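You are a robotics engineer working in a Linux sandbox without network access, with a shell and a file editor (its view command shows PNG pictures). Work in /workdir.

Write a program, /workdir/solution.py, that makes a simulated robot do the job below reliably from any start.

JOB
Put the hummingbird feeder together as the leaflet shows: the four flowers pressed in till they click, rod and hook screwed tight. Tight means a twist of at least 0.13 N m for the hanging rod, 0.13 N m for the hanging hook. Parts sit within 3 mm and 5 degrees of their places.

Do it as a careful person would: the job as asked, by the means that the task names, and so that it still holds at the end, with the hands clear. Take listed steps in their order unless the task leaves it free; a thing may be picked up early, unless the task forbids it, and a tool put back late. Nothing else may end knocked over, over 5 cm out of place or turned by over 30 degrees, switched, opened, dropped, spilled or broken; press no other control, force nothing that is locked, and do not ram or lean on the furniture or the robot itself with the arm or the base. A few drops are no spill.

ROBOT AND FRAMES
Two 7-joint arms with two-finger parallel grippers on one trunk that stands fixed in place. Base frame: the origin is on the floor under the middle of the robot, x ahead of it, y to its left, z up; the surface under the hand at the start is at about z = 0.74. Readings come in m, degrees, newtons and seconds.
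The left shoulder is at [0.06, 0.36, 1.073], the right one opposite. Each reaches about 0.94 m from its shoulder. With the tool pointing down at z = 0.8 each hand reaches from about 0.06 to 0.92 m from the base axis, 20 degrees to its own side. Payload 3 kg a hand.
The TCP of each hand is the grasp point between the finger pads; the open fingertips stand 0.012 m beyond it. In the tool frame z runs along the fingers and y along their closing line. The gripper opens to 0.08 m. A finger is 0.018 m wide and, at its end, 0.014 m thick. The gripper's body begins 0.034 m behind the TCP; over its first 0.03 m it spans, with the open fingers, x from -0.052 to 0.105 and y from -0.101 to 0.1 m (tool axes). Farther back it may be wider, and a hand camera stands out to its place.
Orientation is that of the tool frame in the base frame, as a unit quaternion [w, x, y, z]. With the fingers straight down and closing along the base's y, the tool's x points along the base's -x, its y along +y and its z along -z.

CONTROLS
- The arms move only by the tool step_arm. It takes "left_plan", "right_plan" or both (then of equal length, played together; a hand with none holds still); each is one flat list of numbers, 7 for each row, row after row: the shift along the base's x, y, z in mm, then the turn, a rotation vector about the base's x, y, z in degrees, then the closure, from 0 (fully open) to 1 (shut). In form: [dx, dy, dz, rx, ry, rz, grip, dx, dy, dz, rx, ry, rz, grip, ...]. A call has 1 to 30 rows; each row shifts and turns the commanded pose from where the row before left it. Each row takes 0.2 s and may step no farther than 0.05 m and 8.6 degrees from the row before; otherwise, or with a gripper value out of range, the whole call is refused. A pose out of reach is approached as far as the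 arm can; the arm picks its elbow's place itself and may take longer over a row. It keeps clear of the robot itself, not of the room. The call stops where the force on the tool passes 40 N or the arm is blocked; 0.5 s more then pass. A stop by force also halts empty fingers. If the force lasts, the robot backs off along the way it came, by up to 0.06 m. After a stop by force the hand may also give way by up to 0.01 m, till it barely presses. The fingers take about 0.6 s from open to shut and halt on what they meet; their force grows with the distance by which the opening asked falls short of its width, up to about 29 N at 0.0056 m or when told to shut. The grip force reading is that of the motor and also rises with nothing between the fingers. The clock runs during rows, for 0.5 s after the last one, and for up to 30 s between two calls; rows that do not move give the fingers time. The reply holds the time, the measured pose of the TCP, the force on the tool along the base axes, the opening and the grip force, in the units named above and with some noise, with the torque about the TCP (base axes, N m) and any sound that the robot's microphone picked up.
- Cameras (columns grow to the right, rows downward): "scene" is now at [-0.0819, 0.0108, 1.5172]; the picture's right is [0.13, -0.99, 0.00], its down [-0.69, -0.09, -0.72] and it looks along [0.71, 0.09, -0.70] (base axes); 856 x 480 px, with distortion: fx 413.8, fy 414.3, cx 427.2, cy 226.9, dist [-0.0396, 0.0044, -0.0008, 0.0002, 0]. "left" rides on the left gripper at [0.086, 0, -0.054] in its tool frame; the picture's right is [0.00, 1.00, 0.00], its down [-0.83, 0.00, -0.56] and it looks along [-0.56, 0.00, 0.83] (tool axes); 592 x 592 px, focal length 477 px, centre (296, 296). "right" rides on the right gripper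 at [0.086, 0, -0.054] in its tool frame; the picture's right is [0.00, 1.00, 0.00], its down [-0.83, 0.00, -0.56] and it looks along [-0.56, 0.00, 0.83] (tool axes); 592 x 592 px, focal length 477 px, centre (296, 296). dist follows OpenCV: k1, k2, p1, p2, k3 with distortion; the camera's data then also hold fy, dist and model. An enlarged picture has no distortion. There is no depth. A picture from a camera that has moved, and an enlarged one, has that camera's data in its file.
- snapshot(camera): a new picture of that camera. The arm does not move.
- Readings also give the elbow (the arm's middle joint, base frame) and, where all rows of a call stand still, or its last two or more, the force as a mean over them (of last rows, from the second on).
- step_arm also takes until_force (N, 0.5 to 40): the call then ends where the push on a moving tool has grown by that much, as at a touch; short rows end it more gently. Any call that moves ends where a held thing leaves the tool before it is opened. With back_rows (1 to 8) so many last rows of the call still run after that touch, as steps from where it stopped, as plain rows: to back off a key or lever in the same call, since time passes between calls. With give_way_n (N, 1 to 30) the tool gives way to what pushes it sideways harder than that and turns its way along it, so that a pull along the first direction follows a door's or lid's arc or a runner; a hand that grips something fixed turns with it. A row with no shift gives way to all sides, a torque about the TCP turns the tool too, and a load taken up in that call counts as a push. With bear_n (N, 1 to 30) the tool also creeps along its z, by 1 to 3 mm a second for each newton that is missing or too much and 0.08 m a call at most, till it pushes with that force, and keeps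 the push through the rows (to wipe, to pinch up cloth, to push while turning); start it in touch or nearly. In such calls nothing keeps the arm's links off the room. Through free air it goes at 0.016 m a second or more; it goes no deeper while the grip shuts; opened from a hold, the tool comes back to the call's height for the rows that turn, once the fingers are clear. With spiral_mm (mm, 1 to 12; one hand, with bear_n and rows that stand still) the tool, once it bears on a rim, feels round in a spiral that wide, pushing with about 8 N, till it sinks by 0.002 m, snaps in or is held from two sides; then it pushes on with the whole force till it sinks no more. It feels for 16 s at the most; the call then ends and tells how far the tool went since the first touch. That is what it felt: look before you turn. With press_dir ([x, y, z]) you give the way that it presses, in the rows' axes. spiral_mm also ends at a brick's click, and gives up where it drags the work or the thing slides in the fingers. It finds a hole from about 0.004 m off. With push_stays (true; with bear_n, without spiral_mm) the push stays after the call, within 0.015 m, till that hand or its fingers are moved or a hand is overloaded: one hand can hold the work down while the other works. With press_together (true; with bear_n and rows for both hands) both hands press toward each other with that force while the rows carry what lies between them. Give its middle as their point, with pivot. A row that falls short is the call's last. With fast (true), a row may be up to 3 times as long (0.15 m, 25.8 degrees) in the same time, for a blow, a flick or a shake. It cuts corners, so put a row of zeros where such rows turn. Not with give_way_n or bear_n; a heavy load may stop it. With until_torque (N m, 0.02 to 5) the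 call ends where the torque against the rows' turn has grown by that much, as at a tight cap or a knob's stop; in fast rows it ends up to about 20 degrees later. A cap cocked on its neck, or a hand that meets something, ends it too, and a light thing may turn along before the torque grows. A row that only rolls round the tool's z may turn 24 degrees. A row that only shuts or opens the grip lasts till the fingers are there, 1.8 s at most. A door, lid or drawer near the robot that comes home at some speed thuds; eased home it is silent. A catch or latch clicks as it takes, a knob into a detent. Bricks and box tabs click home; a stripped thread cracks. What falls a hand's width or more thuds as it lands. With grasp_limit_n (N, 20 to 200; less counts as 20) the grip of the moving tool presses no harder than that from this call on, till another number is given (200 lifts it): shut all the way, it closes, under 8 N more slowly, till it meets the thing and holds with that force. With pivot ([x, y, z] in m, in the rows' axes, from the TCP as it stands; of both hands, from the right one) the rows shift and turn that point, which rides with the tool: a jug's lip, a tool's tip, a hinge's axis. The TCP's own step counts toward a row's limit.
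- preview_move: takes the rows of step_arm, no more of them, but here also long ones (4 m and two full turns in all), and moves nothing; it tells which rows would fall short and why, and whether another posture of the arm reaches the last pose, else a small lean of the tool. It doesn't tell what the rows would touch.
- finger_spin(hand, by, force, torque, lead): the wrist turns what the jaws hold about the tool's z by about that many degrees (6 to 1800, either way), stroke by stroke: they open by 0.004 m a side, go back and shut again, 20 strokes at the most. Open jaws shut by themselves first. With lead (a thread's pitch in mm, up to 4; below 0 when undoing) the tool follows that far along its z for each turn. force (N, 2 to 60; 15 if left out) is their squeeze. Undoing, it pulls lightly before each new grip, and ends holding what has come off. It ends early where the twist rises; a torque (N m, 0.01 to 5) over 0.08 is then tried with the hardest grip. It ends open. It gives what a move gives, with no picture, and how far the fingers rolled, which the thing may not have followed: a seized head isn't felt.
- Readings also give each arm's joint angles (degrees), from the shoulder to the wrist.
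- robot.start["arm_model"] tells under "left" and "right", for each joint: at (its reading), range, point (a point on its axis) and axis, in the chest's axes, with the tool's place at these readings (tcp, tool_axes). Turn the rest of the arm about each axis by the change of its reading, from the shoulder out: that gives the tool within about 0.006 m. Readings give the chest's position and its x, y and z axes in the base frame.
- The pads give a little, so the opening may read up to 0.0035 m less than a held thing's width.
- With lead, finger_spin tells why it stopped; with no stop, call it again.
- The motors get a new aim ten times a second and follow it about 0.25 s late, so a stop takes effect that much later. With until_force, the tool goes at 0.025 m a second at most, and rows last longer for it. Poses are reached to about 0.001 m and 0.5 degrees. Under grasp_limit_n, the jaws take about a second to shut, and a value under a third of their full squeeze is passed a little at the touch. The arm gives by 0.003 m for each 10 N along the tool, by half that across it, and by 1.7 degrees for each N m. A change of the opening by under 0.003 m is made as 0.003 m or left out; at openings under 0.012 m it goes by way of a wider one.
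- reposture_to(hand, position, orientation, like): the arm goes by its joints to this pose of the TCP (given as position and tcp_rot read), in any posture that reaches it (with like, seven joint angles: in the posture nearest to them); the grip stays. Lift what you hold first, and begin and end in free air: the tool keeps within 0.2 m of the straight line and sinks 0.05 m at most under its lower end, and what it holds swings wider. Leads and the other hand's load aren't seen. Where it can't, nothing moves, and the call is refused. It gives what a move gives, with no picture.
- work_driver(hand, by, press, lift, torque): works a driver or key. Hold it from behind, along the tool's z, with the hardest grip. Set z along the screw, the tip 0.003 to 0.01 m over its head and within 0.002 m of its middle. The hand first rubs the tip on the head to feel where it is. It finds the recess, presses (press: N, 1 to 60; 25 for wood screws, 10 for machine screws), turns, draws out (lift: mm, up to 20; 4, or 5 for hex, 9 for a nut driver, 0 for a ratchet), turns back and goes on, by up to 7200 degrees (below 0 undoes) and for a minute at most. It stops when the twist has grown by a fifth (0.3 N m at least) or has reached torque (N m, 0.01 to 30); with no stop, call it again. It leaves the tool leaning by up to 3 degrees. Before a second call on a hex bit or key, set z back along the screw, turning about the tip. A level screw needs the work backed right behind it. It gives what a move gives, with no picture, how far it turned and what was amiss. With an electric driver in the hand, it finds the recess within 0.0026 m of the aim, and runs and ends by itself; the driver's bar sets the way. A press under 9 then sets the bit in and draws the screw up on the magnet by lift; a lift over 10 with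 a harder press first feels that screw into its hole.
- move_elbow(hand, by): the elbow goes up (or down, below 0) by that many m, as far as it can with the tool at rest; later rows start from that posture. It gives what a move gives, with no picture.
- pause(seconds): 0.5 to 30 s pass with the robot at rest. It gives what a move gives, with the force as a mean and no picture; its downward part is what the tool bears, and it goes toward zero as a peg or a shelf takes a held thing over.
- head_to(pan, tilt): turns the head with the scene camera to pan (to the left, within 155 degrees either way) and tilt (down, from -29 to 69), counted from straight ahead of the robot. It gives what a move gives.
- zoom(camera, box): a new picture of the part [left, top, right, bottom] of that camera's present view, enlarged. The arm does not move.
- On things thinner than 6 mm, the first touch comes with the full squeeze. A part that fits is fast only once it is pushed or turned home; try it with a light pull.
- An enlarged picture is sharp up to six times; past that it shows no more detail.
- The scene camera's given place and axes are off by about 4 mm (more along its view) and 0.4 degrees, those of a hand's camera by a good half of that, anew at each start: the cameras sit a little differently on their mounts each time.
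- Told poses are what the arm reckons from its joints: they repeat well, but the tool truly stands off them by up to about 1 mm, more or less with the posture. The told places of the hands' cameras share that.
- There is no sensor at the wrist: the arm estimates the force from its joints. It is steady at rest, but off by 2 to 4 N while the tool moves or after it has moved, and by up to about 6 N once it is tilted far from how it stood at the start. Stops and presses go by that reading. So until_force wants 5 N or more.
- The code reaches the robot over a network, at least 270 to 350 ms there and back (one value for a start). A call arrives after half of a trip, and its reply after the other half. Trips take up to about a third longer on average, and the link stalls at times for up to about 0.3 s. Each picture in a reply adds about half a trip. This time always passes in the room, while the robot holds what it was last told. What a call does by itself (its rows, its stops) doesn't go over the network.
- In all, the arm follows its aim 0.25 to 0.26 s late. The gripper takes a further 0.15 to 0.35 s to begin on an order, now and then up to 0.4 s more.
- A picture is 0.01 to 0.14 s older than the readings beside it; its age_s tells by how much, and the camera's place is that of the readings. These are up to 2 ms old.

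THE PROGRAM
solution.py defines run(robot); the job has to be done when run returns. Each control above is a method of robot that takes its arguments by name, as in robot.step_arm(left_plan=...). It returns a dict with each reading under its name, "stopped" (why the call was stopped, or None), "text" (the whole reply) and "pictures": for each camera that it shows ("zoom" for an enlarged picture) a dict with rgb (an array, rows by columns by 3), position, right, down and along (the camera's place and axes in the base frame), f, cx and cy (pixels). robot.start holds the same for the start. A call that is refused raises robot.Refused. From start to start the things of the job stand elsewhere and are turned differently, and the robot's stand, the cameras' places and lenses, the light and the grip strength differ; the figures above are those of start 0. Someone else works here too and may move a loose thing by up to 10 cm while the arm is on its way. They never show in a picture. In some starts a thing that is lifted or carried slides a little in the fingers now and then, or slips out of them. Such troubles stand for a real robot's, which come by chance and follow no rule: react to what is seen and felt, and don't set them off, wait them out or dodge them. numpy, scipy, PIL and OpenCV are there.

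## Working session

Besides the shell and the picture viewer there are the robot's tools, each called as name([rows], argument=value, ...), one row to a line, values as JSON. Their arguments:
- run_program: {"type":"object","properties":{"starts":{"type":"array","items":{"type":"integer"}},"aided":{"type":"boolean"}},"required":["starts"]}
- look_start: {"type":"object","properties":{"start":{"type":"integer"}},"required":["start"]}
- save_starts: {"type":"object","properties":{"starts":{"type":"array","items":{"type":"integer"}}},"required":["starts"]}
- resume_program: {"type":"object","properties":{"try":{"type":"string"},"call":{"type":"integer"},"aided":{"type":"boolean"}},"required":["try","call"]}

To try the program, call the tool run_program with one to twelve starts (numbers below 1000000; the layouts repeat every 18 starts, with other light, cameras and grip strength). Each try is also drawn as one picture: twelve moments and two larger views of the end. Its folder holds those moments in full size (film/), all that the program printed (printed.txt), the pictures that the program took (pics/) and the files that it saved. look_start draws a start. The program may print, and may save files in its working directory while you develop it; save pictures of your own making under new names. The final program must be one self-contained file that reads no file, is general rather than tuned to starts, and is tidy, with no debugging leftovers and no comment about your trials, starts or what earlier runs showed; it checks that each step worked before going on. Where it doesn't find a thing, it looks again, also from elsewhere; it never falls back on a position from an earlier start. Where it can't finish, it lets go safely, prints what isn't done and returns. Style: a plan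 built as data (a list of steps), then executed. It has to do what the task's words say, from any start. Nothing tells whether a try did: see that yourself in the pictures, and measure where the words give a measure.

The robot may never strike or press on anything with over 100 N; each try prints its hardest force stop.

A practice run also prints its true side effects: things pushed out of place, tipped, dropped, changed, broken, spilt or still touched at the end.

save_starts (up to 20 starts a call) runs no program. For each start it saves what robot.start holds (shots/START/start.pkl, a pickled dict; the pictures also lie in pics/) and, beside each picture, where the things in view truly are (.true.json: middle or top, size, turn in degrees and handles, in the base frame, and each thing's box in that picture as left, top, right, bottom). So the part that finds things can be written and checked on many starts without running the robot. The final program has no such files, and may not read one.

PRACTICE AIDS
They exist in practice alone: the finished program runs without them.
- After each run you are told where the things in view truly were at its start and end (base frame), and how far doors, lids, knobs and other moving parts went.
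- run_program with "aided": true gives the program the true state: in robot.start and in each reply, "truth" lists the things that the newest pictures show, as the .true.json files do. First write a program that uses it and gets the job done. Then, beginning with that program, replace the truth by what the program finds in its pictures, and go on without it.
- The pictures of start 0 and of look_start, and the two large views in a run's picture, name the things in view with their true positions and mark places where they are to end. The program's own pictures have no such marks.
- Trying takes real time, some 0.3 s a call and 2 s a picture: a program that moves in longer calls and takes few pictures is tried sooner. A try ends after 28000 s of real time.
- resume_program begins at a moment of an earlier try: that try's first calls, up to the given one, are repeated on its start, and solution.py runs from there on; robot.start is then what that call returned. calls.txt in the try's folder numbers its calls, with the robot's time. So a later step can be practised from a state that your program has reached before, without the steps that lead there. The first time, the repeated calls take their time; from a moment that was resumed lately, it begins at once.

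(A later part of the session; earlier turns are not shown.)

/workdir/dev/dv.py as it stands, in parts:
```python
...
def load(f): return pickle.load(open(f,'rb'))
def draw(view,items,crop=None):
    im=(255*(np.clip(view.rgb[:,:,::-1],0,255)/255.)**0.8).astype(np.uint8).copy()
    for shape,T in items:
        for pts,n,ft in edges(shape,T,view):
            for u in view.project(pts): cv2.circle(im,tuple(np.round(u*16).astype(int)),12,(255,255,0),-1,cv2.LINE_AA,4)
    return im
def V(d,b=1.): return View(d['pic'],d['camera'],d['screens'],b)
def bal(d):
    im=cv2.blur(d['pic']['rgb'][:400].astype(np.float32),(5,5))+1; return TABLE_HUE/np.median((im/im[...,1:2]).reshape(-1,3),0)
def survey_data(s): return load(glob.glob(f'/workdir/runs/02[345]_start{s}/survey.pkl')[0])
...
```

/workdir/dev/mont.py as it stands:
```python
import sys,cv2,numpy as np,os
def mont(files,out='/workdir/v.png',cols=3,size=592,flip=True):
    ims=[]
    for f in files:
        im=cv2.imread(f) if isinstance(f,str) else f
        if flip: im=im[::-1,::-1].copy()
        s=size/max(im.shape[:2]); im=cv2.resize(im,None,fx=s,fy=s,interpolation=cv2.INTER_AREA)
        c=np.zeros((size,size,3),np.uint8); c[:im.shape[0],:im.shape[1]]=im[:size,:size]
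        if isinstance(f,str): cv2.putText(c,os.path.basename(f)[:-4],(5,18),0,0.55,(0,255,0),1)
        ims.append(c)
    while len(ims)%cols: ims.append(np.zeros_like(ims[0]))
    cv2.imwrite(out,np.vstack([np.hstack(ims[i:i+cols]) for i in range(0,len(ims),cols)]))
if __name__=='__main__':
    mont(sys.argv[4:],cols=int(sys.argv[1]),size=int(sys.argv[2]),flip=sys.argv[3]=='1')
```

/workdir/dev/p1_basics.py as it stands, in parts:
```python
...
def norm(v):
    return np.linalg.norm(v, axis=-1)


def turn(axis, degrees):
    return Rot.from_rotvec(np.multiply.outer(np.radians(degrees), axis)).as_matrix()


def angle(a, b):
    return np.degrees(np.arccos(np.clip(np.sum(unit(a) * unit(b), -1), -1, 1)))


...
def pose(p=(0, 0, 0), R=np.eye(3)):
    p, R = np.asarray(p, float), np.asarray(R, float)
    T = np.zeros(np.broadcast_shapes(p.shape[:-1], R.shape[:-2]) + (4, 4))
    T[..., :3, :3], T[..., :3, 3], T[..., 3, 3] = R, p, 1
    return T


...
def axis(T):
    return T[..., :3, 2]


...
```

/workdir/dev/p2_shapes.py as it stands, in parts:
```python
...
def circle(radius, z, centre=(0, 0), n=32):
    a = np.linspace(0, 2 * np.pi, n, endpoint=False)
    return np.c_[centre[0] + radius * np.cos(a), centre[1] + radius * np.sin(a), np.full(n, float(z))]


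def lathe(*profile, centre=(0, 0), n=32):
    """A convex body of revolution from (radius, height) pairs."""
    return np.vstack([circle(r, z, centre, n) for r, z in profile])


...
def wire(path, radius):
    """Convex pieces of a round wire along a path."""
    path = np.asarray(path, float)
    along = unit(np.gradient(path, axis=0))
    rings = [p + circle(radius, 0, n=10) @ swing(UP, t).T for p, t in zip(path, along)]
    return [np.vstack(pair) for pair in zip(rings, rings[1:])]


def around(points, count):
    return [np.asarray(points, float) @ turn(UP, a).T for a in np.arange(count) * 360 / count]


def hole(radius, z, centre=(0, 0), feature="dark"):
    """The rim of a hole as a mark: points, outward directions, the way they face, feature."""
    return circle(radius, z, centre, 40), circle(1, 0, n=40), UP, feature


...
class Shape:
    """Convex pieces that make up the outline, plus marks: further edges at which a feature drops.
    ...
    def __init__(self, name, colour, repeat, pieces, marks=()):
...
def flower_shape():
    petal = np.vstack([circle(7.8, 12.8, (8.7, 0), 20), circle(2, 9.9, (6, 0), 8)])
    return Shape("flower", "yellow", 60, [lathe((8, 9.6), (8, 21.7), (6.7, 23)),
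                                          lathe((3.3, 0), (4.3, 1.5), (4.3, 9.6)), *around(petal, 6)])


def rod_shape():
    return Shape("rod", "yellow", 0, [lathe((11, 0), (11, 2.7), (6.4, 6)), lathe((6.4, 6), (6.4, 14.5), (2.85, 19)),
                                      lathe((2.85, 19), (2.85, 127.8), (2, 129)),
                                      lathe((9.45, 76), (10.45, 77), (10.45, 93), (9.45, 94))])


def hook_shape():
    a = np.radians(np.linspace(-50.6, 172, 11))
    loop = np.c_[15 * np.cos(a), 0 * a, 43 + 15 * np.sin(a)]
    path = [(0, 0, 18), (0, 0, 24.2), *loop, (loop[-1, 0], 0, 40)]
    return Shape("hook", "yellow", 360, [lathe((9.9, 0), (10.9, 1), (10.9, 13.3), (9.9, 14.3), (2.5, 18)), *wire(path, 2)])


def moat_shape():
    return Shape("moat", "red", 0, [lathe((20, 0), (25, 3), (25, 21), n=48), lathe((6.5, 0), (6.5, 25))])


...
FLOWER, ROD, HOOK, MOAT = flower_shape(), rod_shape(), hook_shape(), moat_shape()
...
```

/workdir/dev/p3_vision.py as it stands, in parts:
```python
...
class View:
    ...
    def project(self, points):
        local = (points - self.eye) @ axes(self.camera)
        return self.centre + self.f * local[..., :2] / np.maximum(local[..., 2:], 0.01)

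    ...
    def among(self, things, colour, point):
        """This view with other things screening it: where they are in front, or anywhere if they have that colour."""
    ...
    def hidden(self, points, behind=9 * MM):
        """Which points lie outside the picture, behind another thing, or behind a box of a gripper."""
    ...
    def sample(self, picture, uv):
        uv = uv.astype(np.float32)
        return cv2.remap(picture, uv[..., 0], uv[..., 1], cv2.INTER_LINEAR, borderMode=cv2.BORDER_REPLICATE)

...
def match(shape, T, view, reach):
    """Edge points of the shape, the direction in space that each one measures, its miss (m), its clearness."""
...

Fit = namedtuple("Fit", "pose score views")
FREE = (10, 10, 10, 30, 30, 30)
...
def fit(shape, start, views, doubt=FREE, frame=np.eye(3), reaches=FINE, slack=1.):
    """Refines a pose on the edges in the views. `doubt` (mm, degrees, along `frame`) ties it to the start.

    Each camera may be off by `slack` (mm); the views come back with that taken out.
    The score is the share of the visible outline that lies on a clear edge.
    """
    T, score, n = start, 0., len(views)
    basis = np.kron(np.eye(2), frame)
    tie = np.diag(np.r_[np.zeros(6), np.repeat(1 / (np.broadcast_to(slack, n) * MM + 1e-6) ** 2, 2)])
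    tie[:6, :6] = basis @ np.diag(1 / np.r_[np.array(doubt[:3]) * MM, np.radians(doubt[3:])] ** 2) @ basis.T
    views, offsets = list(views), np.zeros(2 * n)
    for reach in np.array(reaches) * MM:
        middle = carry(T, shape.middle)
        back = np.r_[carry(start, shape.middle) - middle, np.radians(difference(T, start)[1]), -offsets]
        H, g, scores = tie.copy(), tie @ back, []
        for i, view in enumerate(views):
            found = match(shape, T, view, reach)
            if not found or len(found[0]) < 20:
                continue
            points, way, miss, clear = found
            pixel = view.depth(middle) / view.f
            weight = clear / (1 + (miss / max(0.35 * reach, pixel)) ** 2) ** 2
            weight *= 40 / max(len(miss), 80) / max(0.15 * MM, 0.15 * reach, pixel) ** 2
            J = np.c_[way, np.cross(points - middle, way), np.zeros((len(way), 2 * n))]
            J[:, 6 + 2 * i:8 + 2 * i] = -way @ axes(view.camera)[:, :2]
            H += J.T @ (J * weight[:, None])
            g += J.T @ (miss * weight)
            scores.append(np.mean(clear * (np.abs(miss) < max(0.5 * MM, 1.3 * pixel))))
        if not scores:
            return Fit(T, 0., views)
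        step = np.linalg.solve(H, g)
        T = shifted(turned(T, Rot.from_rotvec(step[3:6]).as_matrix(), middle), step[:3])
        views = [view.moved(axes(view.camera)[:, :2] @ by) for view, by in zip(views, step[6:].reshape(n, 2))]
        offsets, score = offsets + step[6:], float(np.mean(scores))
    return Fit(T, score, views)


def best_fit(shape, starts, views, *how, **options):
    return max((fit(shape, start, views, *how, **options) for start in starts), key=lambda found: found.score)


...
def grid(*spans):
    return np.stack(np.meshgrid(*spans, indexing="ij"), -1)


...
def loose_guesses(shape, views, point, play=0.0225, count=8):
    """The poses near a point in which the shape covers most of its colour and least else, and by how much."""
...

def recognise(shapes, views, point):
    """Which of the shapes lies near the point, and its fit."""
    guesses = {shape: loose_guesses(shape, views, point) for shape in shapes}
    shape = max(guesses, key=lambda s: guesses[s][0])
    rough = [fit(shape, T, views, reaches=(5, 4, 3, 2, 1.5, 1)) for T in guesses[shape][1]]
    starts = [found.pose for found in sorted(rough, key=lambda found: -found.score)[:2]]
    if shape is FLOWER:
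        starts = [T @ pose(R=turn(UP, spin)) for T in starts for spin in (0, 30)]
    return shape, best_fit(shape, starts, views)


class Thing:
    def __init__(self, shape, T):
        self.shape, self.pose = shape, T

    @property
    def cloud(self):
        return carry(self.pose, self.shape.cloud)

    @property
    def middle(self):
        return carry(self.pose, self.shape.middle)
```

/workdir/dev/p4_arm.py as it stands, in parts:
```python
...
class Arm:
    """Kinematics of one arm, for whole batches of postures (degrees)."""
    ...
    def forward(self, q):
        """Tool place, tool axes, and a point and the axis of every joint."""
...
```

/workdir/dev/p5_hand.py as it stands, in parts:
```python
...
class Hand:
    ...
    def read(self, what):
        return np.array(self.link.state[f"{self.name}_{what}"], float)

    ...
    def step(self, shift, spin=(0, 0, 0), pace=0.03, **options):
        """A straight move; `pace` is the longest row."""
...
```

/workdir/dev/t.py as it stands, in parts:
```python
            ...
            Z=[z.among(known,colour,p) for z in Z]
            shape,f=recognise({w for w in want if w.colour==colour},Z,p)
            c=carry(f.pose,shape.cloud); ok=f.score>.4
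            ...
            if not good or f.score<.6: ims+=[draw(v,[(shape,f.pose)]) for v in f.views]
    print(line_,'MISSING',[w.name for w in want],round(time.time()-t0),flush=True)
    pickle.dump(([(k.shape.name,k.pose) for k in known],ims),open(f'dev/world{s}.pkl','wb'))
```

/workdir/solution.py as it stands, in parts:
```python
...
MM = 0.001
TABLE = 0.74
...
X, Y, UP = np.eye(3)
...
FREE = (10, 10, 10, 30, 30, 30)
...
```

View /workdir/v.png

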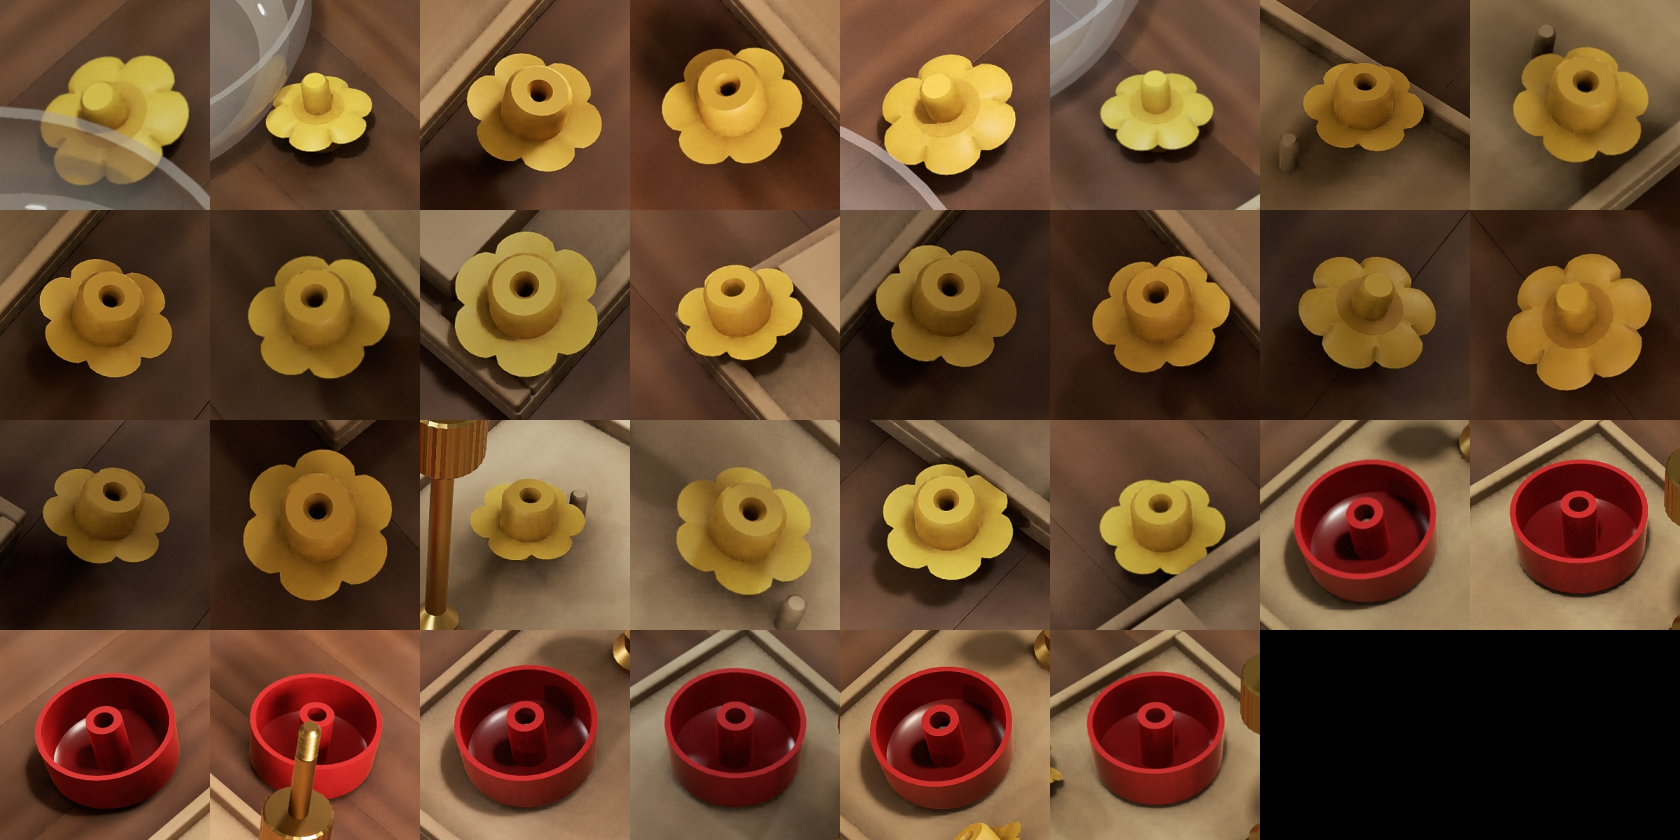

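```bash
cd /workdir; python3 - <<'E'
s=open('dev/p2_shapes.py').read()
s=s.replace("lathe((3.3, 0), (4.3, 1.5), (4.3, 9.6)), *around(petal, 6)])","lathe((3.3, 0), (4.3, 1.5), (4.3, 9.6)), *around(petal, 6)], [hole(2.9, 23)])")
s=s.replace("lathe((6.5, 0), (6.5, 25))])","lathe((6.5, 0), (6.5, 25))],\n                 [hole(3.5, 25), hole(22.7, 21)])")
open('dev/p2_shapes.py','w').write(s)
s=open('dev/p3_vision.py').read()
s=s.replace('"pose score views")','"pose score support views")')
s=s.replace("The score is the share of the visible outline that lies on a clear edge.","The score is the share of the visible outline that lies on a clear edge; the support is hits less misses.")
s=s.replace("T, score, n = start, 0., len(views)","T, n = start, len(views)")
s=s.replace("H, g, scores = tie.copy(), tie @ back, []","H, g, hits = tie.copy(), tie @ back, []")
s=s.replace("scores.append(np.mean(clear * (np.abs(miss) < max(0.5 * MM, 1.3 * pixel))))","hits.append(clear * (np.abs(miss) < max(0.5 * MM, 1.3 * pixel)))")
s=s.replace("if not scores:\n            return Fit(T, 0., views)","if not hits:\n            return Fit(T, 0., -np.inf, views)")
s=s.replace("""        offsets, score = offsets + step[6:], float(np.mean(scores))
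    return Fit(T, score, views)""","""        offsets = offsets + step[6:]
    hits = np.concatenate(hits)
    return Fit(T, float(hits.mean()), float(np.sum(2 * hits - 1)), views)""")
s=s.replace("for start in starts), key=lambda found: found.score)","for start in starts), key=lambda found: found.support)")
a=s.index('def recognise'); b=s.index('class Thing')
s=s[:a]+'''def recognise(shapes, views, point):
    """The thing of one of these shapes that lies near the point, or None."""
    guesses = {shape: loose_guesses(shape, views, point) for shape in shapes}
    for shape in sorted(guesses, key=lambda s: -guesses[s][0]):
        rough = [fit(shape, T, views, reaches=(5, 4, 3, 2, 1.5, 1)) for T in guesses[shape][1]]
        starts = [found.pose for found in sorted(rough, key=lambda found: -found.support)[:2]]
        if shape is FLOWER:
            starts += [starts[0] @ pose(R=turn(UP, 30)), starts[0] @ pose(UP * 25.6 * MM, turn(X, 180))]
        if shape is MOAT:
            starts += [starts[0] @ pose(UP * 22 * MM, turn(X, 180))]
        found = best_fit(shape, starts, views)
        if found.score > 0.55:
            return Thing(shape, found.pose, found.score)


'''+s[b:].replace("def __init__(self, shape, T):\n        self.shape, self.pose = shape, T","def __init__(self, shape, T, score=1.):\n        self.shape, self.pose, self.score = shape, T, score")
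open('dev/p3_vision.py','w').write(s)
s=open('dev/t.py').read()
a=s.index("            shape,f=recognise"); b=s.index("    print(line_")
s=s[:a]+'''            k=recognise({w for w in want if w.colour==colour},Z,p)
            if not k: line_+=f' | none d{d/MM:.0f}'; continue
            tl=angle(axis(k.pose),UP); good=k.shape.name in t['name'] and d<.035 and abs(tl-t['tilt'])<6
            line_+=f" | {k.shape.name[:4]} {k.score:.2f} {tl-t['tilt']:.0f}"+('' if good else f" BAD d{d/MM:.0f} n{len(L[0])} {t['name'][-6:]} {tl:.0f}/{t['tilt']}")
            known.append(k); want.remove(k.shape)
            if k.score<.8: ims+=[draw(v,[(k.shape,k.pose)]) for v in fit(k.shape,k.pose,Z,(.01,)*6).views]
'''+s[b:]
open('dev/t_survey.py','w').write(s)
E
export OMP_NUM_THREADS=1 OPENBLAS_NUM_THREADS=1; python3 dev/t_survey.py a 0 1 2 3 4 5 6 7 8 > /tmp/a.txt 2>&1 & python3 dev/t_survey.py b 9 10 11 12 13 14 15 16 17 > /tmp/b.txt 2>&1; wait; cat /tmp/a.txt /tmp/b.txt; python3 - <<'E'
exec(open('/workdir/dev/dv.py').read())
ims=[i[100:500,100:500] for s in range(18) for i in load(f'/workdir/dev/world{s}.pkl')[1]]; print(len(ims)); mont(ims[:18],cols=6,size=300)
E
```

```text
 0 | rod 0.91 0 | hook 0.81 0 | flow 0.73 -3 | flow 0.94 -1 | flow 0.65 -2 | flow 0.83 2 | moat 0.76 0 MISSING [] 6
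 1 | rod 0.91 0 | flow 0.95 1 | flow 0.95 1 | flow 0.91 0 | hook 0.93 0 | flow 0.89 0 | none d179 | moat 0.85 178 BAD d18 n1781 t moat 178/0 MISSING [] 6
 2 | rod 0.92 0 | flow 0.95 -1 | hook 0.86 1 | flow 0.93 -1 | flow 0.79 -1 | flow 0.90 -1 | moat 0.84 179 BAD d22 n1880 t moat 179/0 MISSING [] 5
 3 | rod 0.90 0 | flow 0.85 -2 | flow 0.98 -1 | flow 0.88 -1 | hook 0.91 -0 | flow 0.99 -0 | none d165 | moat 0.80 178 BAD d18 n1755 t moat 178/0 MISSING [] 5
 4 | rod 0.94 0 | flow 0.87 1 | flow 0.93 1 | flow 0.92 -1 | flow 0.92 -1 | hook 0.96 -0 | moat 0.87 178 BAD d22 n1723 t moat 178/0 MISSING [] 5
 5 | rod 0.98 0 | flow 0.96 0 | flow 0.97 -1 | flow 0.94 1 | flow 0.91 -1 | hook 0.90 0 | moat 0.84 178 BAD d20 n1347 t moat 178/0 MISSING [] 5
 6 | rod 0.93 0 | flow 0.93 -2 | flow 0.97 -1 | hook 0.96 -0 | flow 0.88 -1 | flow 0.78 -3 | moat 0.81 178 BAD d18 n1782 t moat 178/0 MISSING [] 5
 7 | rod 0.96 0 | flow 0.95 2 | flow 0.96 2 | flow 0.97 1 | flow 0.91 2 | hook 0.85 -0 | moat 0.87 179 BAD d24 n1859 t moat 179/0 MISSING [] 5
 8 | rod 0.95 0 | flow 0.98 1 | flow 0.97 1 | flow 0.90 -1 | flow 0.90 1 | hook 0.79 -0 | moat 0.83 178 BAD d16 n1754 t moat 178/0 MISSING [] 5
 9 | rod 0.94 0 | flow 0.92 -1 | flow 0.95 1 | flow 1.00 -1 | flow 0.90 -1 | hook 0.77 1 | moat 0.76 1 MISSING [] 6
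10 | rod 0.98 0 | flow 0.99 1 | flow 0.99 1 | flow 0.90 1 | flow 0.84 -1 | hook 0.80 -0 | none d167 | moat 0.81 179 BAD d22 n1802 t moat 179/0 MISSING [] 6
11 | rod 0.95 0 | flow 1.00 1 | flow 0.99 -1 | flow 0.99 1 | flow 0.99 -2 | hook 0.89 0 | moat 0.76 1 MISSING [] 5
12 | rod 0.97 0 | flow 0.99 2 | flow 0.99 1 | flow 1.00 -1 | flow 0.88 -0 | hook 0.75 0 | moat 0.80 178 BAD d24 n1786 t moat 178/0 MISSING [] 5
13 | rod 0.91 0 | flow 0.94 1 | flow 0.97 1 | flow 0.92 1 | flow 1.00 -2 | hook 0.73 -0 | moat 0.78 177 BAD d18 n1790 t moat 177/0 MISSING [] 5
14 | rod 0.95 0 | flow 0.93 1 | flow 0.99 -1 | flow 1.00 -1 | flow 0.83 -1 | hook 0.93 0 | moat 0.80 178 BAD d18 n1881 t moat 178/0 MISSING [] 5
15 | rod 0.92 0 | flow 1.00 1 | flow 0.98 2 | flow 0.99 -2 | flow 0.95 1 | hook 0.92 0 | moat 0.80 178 BAD d16 n1757 t moat 178/0 MISSING [] 5
16 | rod 0.94 0 | flow 0.98 1 | flow 0.99 0 | flow 0.98 1 | flow 1.00 -1 | hook 0.82 -1 | moat 0.78 178 BAD d18 n1784 t moat 178/0 MISSING [] 5
17 | rod 0.91 0 | flow 0.97 -1 | flow 0.99 1 | flow 0.94 2 | flow 0.97 -0 | hook 0.94 -0 | moat 0.81 178 BAD d16 n1611 t moat 178/0 MISSING [] 5
30
```

View /workdir/v.png

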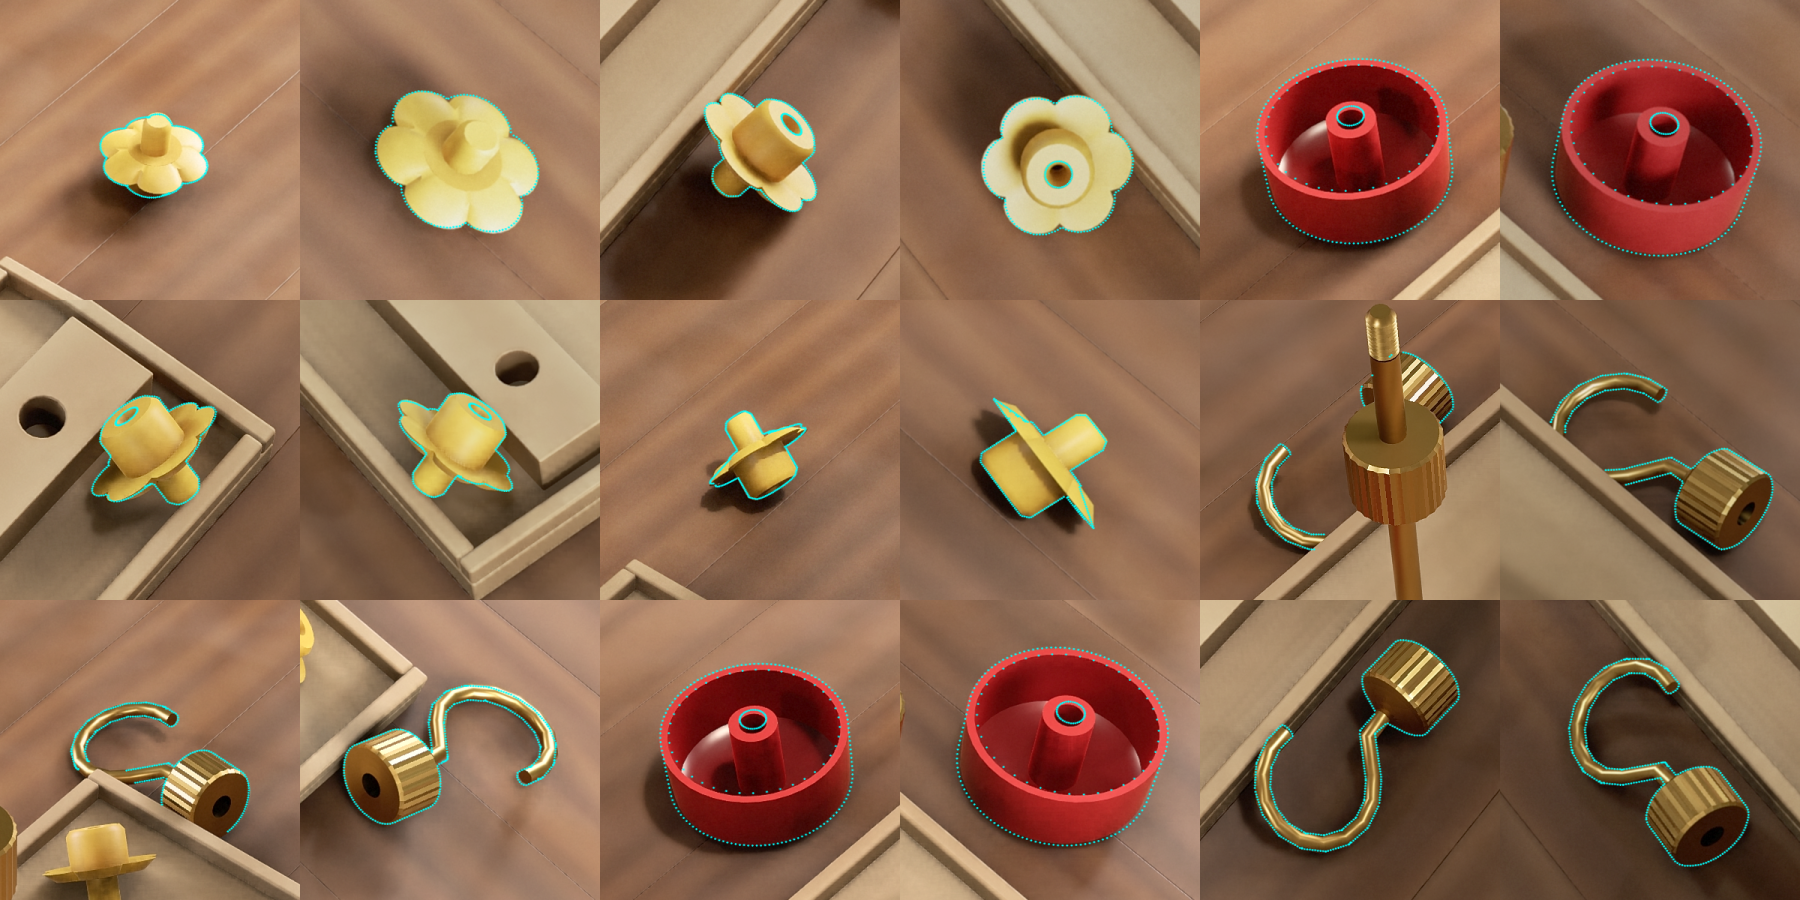

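```bash
cd /workdir; cat > dev/dimfit.py <<'E'
import sys; exec(open('/workdir/dev/dv.py').read())
def moat(k):
    foot,z1,r,z2,top,h,inner=k
    return Shape("moat","red",0,[lathe((foot,0),(r,z1),(r,z2),n=48),lathe((6.5,0),(6.5,top))],[hole(h,top),hole(inner,z2)])
def hook(k):
    nut,z1,z2,r,z3,R,zc,tip,a0,c=k
    a=np.radians(np.linspace(a0,172,11)); loop=np.c_[R*np.cos(a),0*a,zc+R*np.sin(a)]
    return Shape("hook","yellow",360,[lathe((nut-c,0),(nut,c),(nut,z1-c),(nut-c,z1),(2.5,z2)),*wire([(0,0,z2),(0,0,z3),*loop,(loop[-1,0],0,tip)],r)])
def flower(k):
    petal,out,top,knob,stem,high,low,c1,c2,h,under=k
    p=np.vstack([circle(petal,top,(out,0),20),circle(2,under,(6,0),8)])
    return Shape("flower","yellow",60,[lathe((knob,low),(knob,high-c1),(knob-c1,high)),lathe((stem-c2,0),(stem,1.5),(stem,low)),*around(p,6)],[hole(h,high)])
def rod(k):
    foot,z1,neck,z2,z3,z4,r,kn,k0,k1,top=k
    return Shape("rod","yellow",0,[lathe((foot,0),(foot,z1),(neck,z2)),lathe((neck,z2),(neck,z3),(r,z4)),lathe((r,z4),(r,top-1.2),(2,top)),lathe((kn-1,k0),(kn,k0+1),(kn,k1-1),(kn-1,k1))])
name=sys.argv[1]; mk=globals()[name]
k=np.array(dict(moat=(23,2,24.5,20,25,3.5,22.3),hook=(10.9,14.3,18,2,24.2,15,43,40,-50.6,1),flower=(7.8,8.7,12.8,8,4.3,23,9.6,1.3,1,2.9,9.9),rod=(11,2.7,6.4,6,14.5,19,2.85,10.45,76,94,129))[name],float)
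D=[]
for s in range(0,18,1 if name!='flower' else 4):
    S=survey_data(s)[0]; B=[bal(w) for w in S['wide']]; Wd=[Thing(globals()[n.upper()],T) for n,T in load(f'dev/world{s}.pkl')[0]]
    for t,zz in S['zooms']:
        if name in t['name']:
            me=min((w for w in Wd if w.shape.name==name),key=lambda w:norm(w.middle-t['centre'])); T=me.pose
            if name=='moat': T=pose([*t['centre'][:2],t['foot_top_z'][0]]); print(t) if s==0 else 0
            D.append([T,[V(z,b).among([w for w in Wd if w is not me],me.shape.colour,me.middle) for z,b in zip(zz,B)]])
D=D[:14]
def cost(k):
    sh=mk(k); c=0
    for T,Z in D:
        for z in Z:
            p,w,m,cl=match(sh,T,z,1*MM); c+=np.mean(cl*np.log1p((m/.3/MM)**2)+(1-cl))
    return c/len(D)/2
for it in range(6):
    sh=mk(k); sc=[]
    for d in D:
        f=fit(sh,d[0],d[1],FREE if name!='moat' else (10,10,10,.1,.1,1),reaches=(2,1.5,1,.7,.7)); d[0],d[1]=f.pose,f.views; sc.append(f.score)
    c=cost(k); print(it,round(c,3),round(np.mean(sc),2),np.round(k,2).tolist(),flush=True)
    for i in range(len(k)):
        for st in (.4,-.4,.15,-.15):
            while True:
                kk=k.copy(); kk[i]+=st*(5 if k[i]<0 else 1); cc=cost(kk)
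                if cc<c-5e-4: k,c=kk,cc
                else: break
if name=='moat': print([round(d[0][2,3],4) for d in D])
E
export OMP_NUM_THREADS=1 OPENBLAS_NUM_THREADS=1; (python3 dev/dimfit.py moat; python3 dev/dimfit.py rod) > /tmp/a.txt 2>&1 & (timeout 280 python3 dev/dimfit.py flower; timeout 280 python3 dev/dimfit.py hook) > /tmp/b.txt 2>&1; wait; cat /tmp/a.txt /tmp/b.txt
```

```text
{'name': 'ant moat', 'centre': [0.858, -0.124, 0.752], 'size': [0.05, 0.05, 0.025], 'yaw': -72.0, 'tilt': 0, 'foot_top_z': [0.74, 0.765]}
0 1.427 0.47 [23.0, 2.0, 24.5, 20.0, 25.0, 3.5, 22.3]
1 0.622 0.74 [23.25, 4.4, 24.65, 19.75, 26.2, 3.5, 22.7]
2 0.463 0.74 [23.1, 3.85, 24.8, 19.6, 28.2, 3.5, 22.7]
3 0.445 0.76 [23.1, 6.25, 24.8, 19.6, 28.2, 3.5, 22.7]
4 0.443 0.76 [23.1, 6.65, 24.8, 19.6, 28.2, 3.5, 22.7]
5 0.426 0.77 [23.1, 11.6, 24.8, 19.6, 28.2, 3.5, 22.7]
[np.float64(0.745), np.float64(0.7519), np.float64(0.7452), np.float64(0.7523), np.float64(0.7449), np.float64(0.7448), np.float64(0.7518), np.float64(0.7471), np.float64(0.7527), np.float64(0.7458), np.float64(0.7455), np.float64(0.7472), np.float64(0.7457), np.float64(0.7516)]
0 0.357 0.93 [11.0, 2.7, 6.4, 6.0, 14.5, 19.0, 2.85, 10.45, 76.0, 94.0, 129.0]
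1 0.261 0.95 [10.85, 2.7, 6.4, 6.0, 14.5, 19.0, 2.7, 10.3, 75.85, 94.15, 129.0]
2 0.259 0.95 [10.85, 2.7, 6.4, 6.0, 14.5, 19.0, 2.7, 10.3, 75.85, 94.15, 129.0]
3 0.257 0.95 [10.85, 2.7, 6.4, 5.6, 14.5, 18.85, 2.7, 10.3, 75.85, 94.15, 129.0]
4 0.255 0.95 [10.85, 2.7, 6.4, 5.6, 14.5, 18.85, 2.7, 10.3, 75.85, 94.15, 129.0]
5 0.255 0.95 [10.85, 2.7, 6.4, 5.6, 14.5, 18.85, 2.7, 10.3, 75.85, 94.15, 129.0]
0 0.521 0.79 [7.8, 8.7, 12.8, 8.0, 4.3, 23.0, 9.6, 1.3, 1.0, 2.9, 9.9]
1 0.363 0.85 [7.95, 8.7, 12.8, 8.0, 4.45, 23.0, 8.8, 1.3, 0.85, 3.05, 10.3]
2 0.332 0.87 [7.95, 8.7, 12.8, 8.0, 4.45, 23.0, 8.8, 1.3, 0.7, 3.05, 11.1]
3 0.329 0.87 [7.95, 8.7, 12.8, 8.0, 4.45, 23.0, 8.65, 1.3, 0.85, 3.05, 11.1]
4 0.335 0.88 [7.95, 8.7, 12.8, 8.0, 4.45, 23.0, 8.65, 1.3, 0.85, 3.05, 11.1]
5 0.288 0.9 [7.95, 8.7, 12.8, 8.0, 4.45, 23.0, 8.65, 1.3, 0.85, 3.05, 11.1]
0 0.515 0.82 [10.9, 14.3, 18.0, 2.0, 24.2, 15.0, 43.0, 40.0, -50.6, 1.0]
1 0.461 0.85 [10.9, 14.15, 18.0, 2.0, 24.05, 15.0, 43.0, 40.4, -49.35, 1.0]
2 0.451 0.85 [10.9, 14.0, 18.0, 2.0, 24.05, 15.0, 43.0, 40.4, -49.35, 1.0]
3 0.45 0.85 [10.9, 14.0, 18.0, 2.0, 24.05, 15.0, 43.0, 40.4, -49.35, 1.0]
4 0.449 0.85 [10.9, 14.0, 18.0, 2.0, 24.05, 15.0, 43.0, 40.4, -48.6, 1.0]
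5 0.448 0.85 [10.9, 14.0, 18.0, 2.0, 24.05, 15.0, 43.0, 40.4, -48.6, 1.0]
```

```bash
cd /workdir; sed -i 's/(10,10,10,.1,.1,1)/(10,10,.05,.05,.05,1)/; s/moat=(23,2,24.5,20,25,3.5,22.3)/moat=(22,3,24.8,21,25,3.5,22.7)/' dev/dimfit.py; cat >> dev/dimfit.py <<'E'
mont([draw(z,[(mk(k),T)])[120:470,120:470] for T,Z in D[:3] for z in Z],cols=3,size=500)
E
python3 dev/dimfit.py moat
```

```text
{'name': 'ant moat', 'centre': [0.858, -0.124, 0.752], 'size': [0.05, 0.05, 0.025], 'yaw': -72.0, 'tilt': 0, 'foot_top_z': [0.74, 0.765]}
0 0.955 0.66 [22.0, 3.0, 24.8, 21.0, 25.0, 3.5, 22.7]
1 0.386 0.92 [21.2, 3.8, 24.8, 21.0, 23.8, 3.5, 22.85]
2 0.338 0.9 [22.0, 4.05, 24.95, 21.0, 23.8, 3.5, 22.85]
3 0.316 0.91 [22.0, 4.45, 24.95, 21.0, 23.8, 3.5, 22.85]
4 0.313 0.91 [22.0, 4.6, 24.95, 21.0, 23.8, 3.5, 22.85]
5 0.312 0.91 [22.0, 4.6, 24.95, 21.0, 23.8, 3.5, 22.85]
[np.float64(0.74), np.float64(0.748), np.float64(0.74), np.float64(0.748), np.float64(0.74), np.float64(0.74), np.float64(0.748), np.float64(0.74), np.float64(0.748), np.float64(0.74), np.float64(0.74), np.float64(0.74), np.float64(0.74), np.float64(0.748)]
```

View /workdir/v.png

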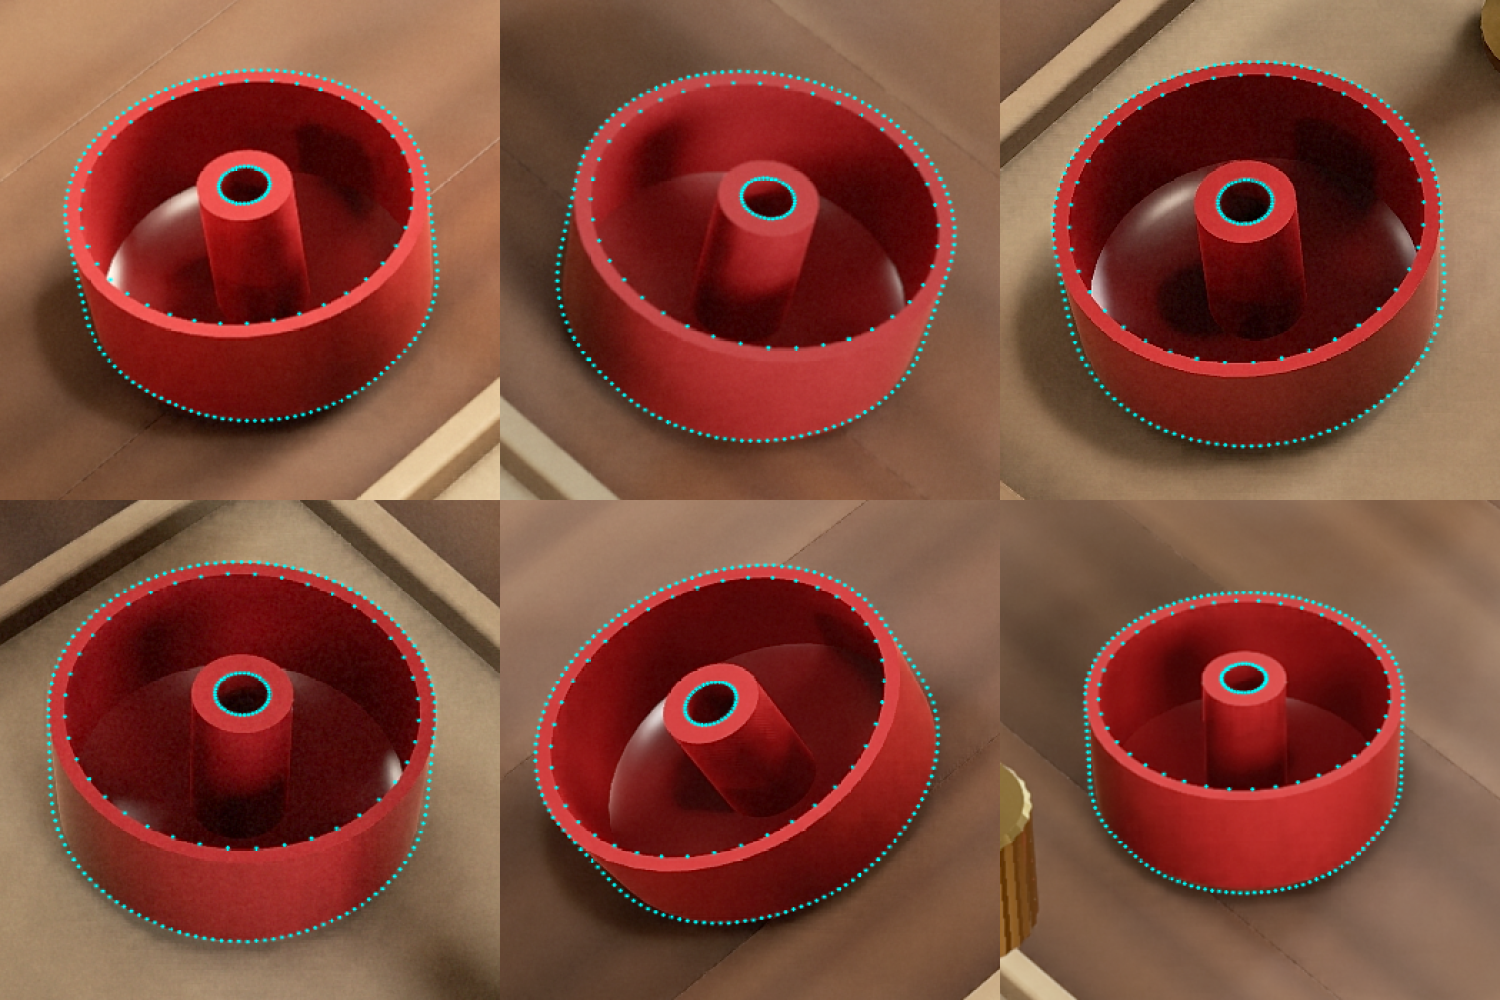

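```bash
cd /workdir; sed -i 's/foot,z1,r,z2,top,h,inner=k/foot,r1,z1,r,z2,top,h,inner=k/; s/lathe((foot,0),(r,z1),(r,z2),n=48)/lathe((foot,0),(r1,z1),(r,z2),n=48)/; s/moat=(22,3,24.8,21,25,3.5,22.7)/moat=(22,23.5,2,25,21,24,3.5,22.85)/' dev/dimfit.py; python3 dev/dimfit.py moat | tail -3
```

```text
4 0.124 0.98 [21.2, 23.65, 2.15, 25.15, 21.0, 24.0, 3.5, 22.85]
5 0.122 0.98 [21.2, 23.65, 2.15, 25.15, 21.0, 24.0, 3.5, 22.85]
[np.float64(0.74), np.float64(0.748), np.float64(0.74), np.float64(0.748), np.float64(0.74), np.float64(0.74), np.float64(0.748), np.float64(0.74), np.float64(0.748), np.float64(0.74), np.float64(0.74), np.float64(0.74), np.float64(0.74), np.float64(0.748)]
```

```bash
cd /workdir; python3 - <<'E'
s=open('dev/p2_shapes.py').read()
s=s.replace("petal = np.vstack([circle(7.8, 12.8, (8.7, 0), 20), circle(2, 9.9, (6, 0), 8)])","petal = np.vstack([circle(7.9, 12.8, (8.7, 0), 20), circle(2, 11, (6, 0), 8)])")
s=s.replace("lathe((8, 9.6), (8, 21.7), (6.7, 23))","lathe((8, 8.7), (8, 21.7), (6.7, 23))").replace("lathe((3.3, 0), (4.3, 1.5), (4.3, 9.6)), *around(petal, 6)], [hole(2.9, 23)])","lathe((3.55, 0), (4.4, 1.5), (4.4, 8.7)), *around(petal, 6)], [hole(3, 23)])")
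s=s.replace("lathe((11, 0), (11, 2.7), (6.4, 6)), lathe((6.4, 6), (6.4, 14.5), (2.85, 19))","lathe((10.85, 0), (10.85, 2.7), (6.4, 5.6)), lathe((6.4, 5.6), (6.4, 14.5), (2.7, 19))").replace("lathe((2.85, 19), (2.85, 127.8), (2, 129))","lathe((2.7, 19), (2.7, 127.8), (2, 129))").replace("lathe((9.45, 76), (10.45, 77), (10.45, 93), (9.45, 94))","lathe((9.3, 75.9), (10.3, 76.9), (10.3, 93.1), (9.3, 94.1))")
s=s.replace("linspace(-50.6, 172, 11)","linspace(-49, 172, 11)").replace("(0, 0, 24.2), *loop, (loop[-1, 0], 0, 40)]","(0, 0, 24), *loop, (loop[-1, 0], 0, 40.4)]").replace("(10.9, 13.3), (9.9, 14.3)","(10.9, 13), (9.9, 14)")
s=s.replace("lathe((20, 0), (25, 3), (25, 21), n=48), lathe((6.5, 0), (6.5, 25))]","lathe((21.2, 0), (23.65, 2.15), (25.15, 21), n=48), lathe((6.5, 0), (6.5, 24))]").replace("hole(3.5, 25), hole(22.7, 21)","hole(3.5, 24), hole(22.85, 21)")
open('dev/p2_shapes.py','w').write(s)
E
export OMP_NUM_THREADS=1 OPENBLAS_NUM_THREADS=1; python3 dev/t_survey.py a 0 1 2 3 4 5 6 7 8 > /tmp/a.txt 2>&1 & python3 dev/t_survey.py b 9 10 11 12 13 14 15 16 17 > /tmp/b.txt 2>&1; wait; cat /tmp/a.txt /tmp/b.txt | grep -c BAD;  cat /tmp/a.txt /tmp/b.txt | grep -o "moat [0-9.]*" | tr '\n' ' '; grep "^bear" runs/022_start1/printed.txt | cut -c1-600; sed -n '/spot/,/helper/p' dev/x13.py | head -20; ls runs/022_start1/film | tr '\n' ' '
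```

```text
0
moat 0.98 moat 0.97 moat 1.00 moat 0.92 moat 0.99 moat 0.99 moat 0.95 moat 1.00 moat 0.93 moat 1.00 moat 1.00 moat 1.00 moat 1.00 moat 0.95 moat 0.98 moat 0.93 moat 0.94 moat 0.95 bear clock: 798.2 | position: [0.5527, 0.1514, 0.8071] | force: [-1.3, -1.4, -2.0] | wrist_torque: [-0.29, -0.04, 0.0] | opening: 0.0 | finger_force: 23.5 | the left forearm leant on something, up to 22 N | stops so far: 1 | stopped in row 1 (left hand): the arm was blocked (forearm on the other arm); the commanded pose is now the measured one
        cy=truth(L,'cover')[0]['yaw']; sp=(cy+45-83)%90+83; print('spot',sp)
        s,co=np.sin(np.radians(tilt)),np.cos(np.radians(tilt)); o=turn(UP,az)@X; z=-s*o-co*UP; x=co*o-s*UP; R=np.c_[x,np.cross(z,x),z]
        T=pose([*(c+(turn(UP,sp)@X)[:2]*.048),.799],R)
        l.jaws(0); goto(l,shifted(T,o*.1+UP*.1)); print(extra(l.move(shifted(T,UP*.01)))); l.step(-UP*.03,until_force=5)
        P('bear',l.rows([STILL]*4,bear_n=25,push_stays=True,press_dir=[0,0,-1]),l)
        for lim in (20,200):
            back(150); r.jaws(0,lim); print('helper',lim,series(16,3),yaws(L))
00_615s.png 01_631s.png 02_665s.png 03_704s.png 04_735s.png 05_744s.png 06_775s.png 07_784s.png 08_803s.png 09_839s.png 10_866s.png 11_884s.png 
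```

View /workdir/runs/022_start1/film/08_803s.png

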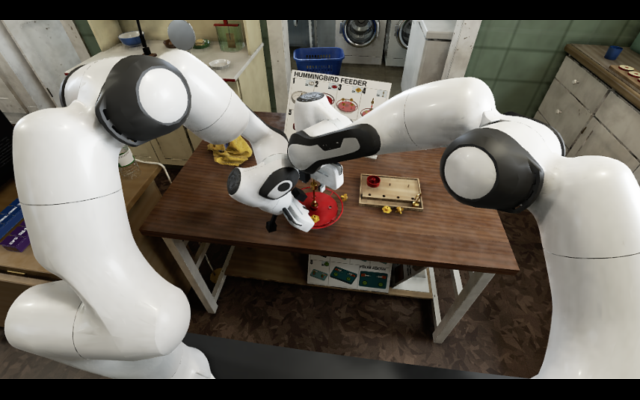

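```bash
cd /workdir; cat > dev/t2.py <<'E'
exec(open('/workdir/dev/dv.py').read())
S=load('shots/0/start.pkl'); A=Arm(S['arm_model']['left'],np.array(S['chest position']))
p,R,pts,ax=A.forward(np.array([0,0,0,90,0,90,0.])); print(p,R); print(np.c_[pts[0],ax[0]]); print(norm(np.diff(pts[0],axis=0)))
print([ (np.round(load(f'shots/{s}/start.pkl')['chest position'],3).tolist(), np.round(load(f'shots/{s}/start.pkl')['left_position'],2).tolist(),np.round(load(f'shots/{s}/start.pkl')['right_position'],2).tolist()) for s in range(0,18,2)])
E
python3 dev/t2.py
```

```text
[[0.6145 0.36   1.2644]] [[[-1.     -0.0001 -0.0001]
  [-0.0001  1.      0.    ]
  [ 0.0001  0.     -1.    ]]]
[[ 0.06    0.36    1.0729  0.      0.     -1.    ]
 [ 0.06    0.36    1.0729 -0.      1.      0.    ]
 [ 0.06    0.36    1.3889 -0.      0.     -1.    ]
 [ 0.1425  0.36    1.3889 -0.0001  1.      0.    ]
 [ 0.5265  0.3601  1.4714 -1.      0.      0.    ]
 [ 0.5265  0.3601  1.4714 -0.0001  1.      0.    ]
 [ 0.6145  0.36    1.3644  0.0001 -0.      1.    ]]
[0.     0.316  0.0825 0.3928 0.     0.1385]
[([-0.0, -0.0, 1.073], [0.56, 0.13, 0.99], [0.58, -0.38, 1.07]), ([0.0, -0.0, 1.073], [0.58, 0.27, 1.05], [0.6, -0.16, 1.03]), ([0.0, 0.0, 1.073], [0.61, 0.15, 1.08], [0.51, -0.3, 1.0]), ([-0.0, 0.0, 1.073], [0.56, 0.26, 1.02], [0.48, -0.26, 1.01]), ([-0.0, -0.0, 1.073], [0.49, 0.19, 1.09], [0.57, -0.19, 1.08]), ([-0.0, -0.0, 1.073], [0.5, 0.22, 1.01], [0.49, -0.21, 1.03]), ([-0.0, -0.0, 1.073], [0.59, 0.26, 1.09], [0.62, -0.21, 1.06]), ([-0.0, 0.0, 1.073], [0.51, 0.28, 1.05], [0.52, -0.22, 1.0]), ([-0.0, -0.0, 1.073], [0.52, 0.19, 1.02], [0.5, -0.22, 1.05])]
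```

```bash
cd /workdir; cat > dev/t2.py <<'E'
exec(open('/workdir/dev/dv.py').read())
ims=[]
for s in range(18):
    SS=survey_data(s); B=[bal(w) for w in SS[0]['wide']]
    g=grid(np.arange(1.1,.3,-.004),np.arange(.7,-.6,-.004),[TABLE])[:,:,0]; acc=np.zeros(g.shape,np.float32); n=np.zeros(g.shape[:2])
    for S in SS:
        for w,b in zip(S['wide'],B):
            v=V(w,b); k=~v.hidden(g.reshape(-1,3)).reshape(n.shape)&(v.project(g)[...,1]<430); acc+=v.sample(v.rgb,v.project(g))*k[...,None]; n+=k
    im=np.clip(acc/np.maximum(n,1)[...,None],0,255).astype(np.uint8)[...,::-1].copy()
    for x in (.47,.97): im[int(round((1.1-x)/.004)),::4]=(0,255,0)
    cv2.putText(im,str(s),(3,195),0,.6,(0,255,255),2); ims.append(im)
cv2.imwrite('v.png',np.vstack([np.hstack(ims[i:i+6]) for i in (0,6,12)]))
E
python3 dev/t2.py
```

```text
(no output)
```

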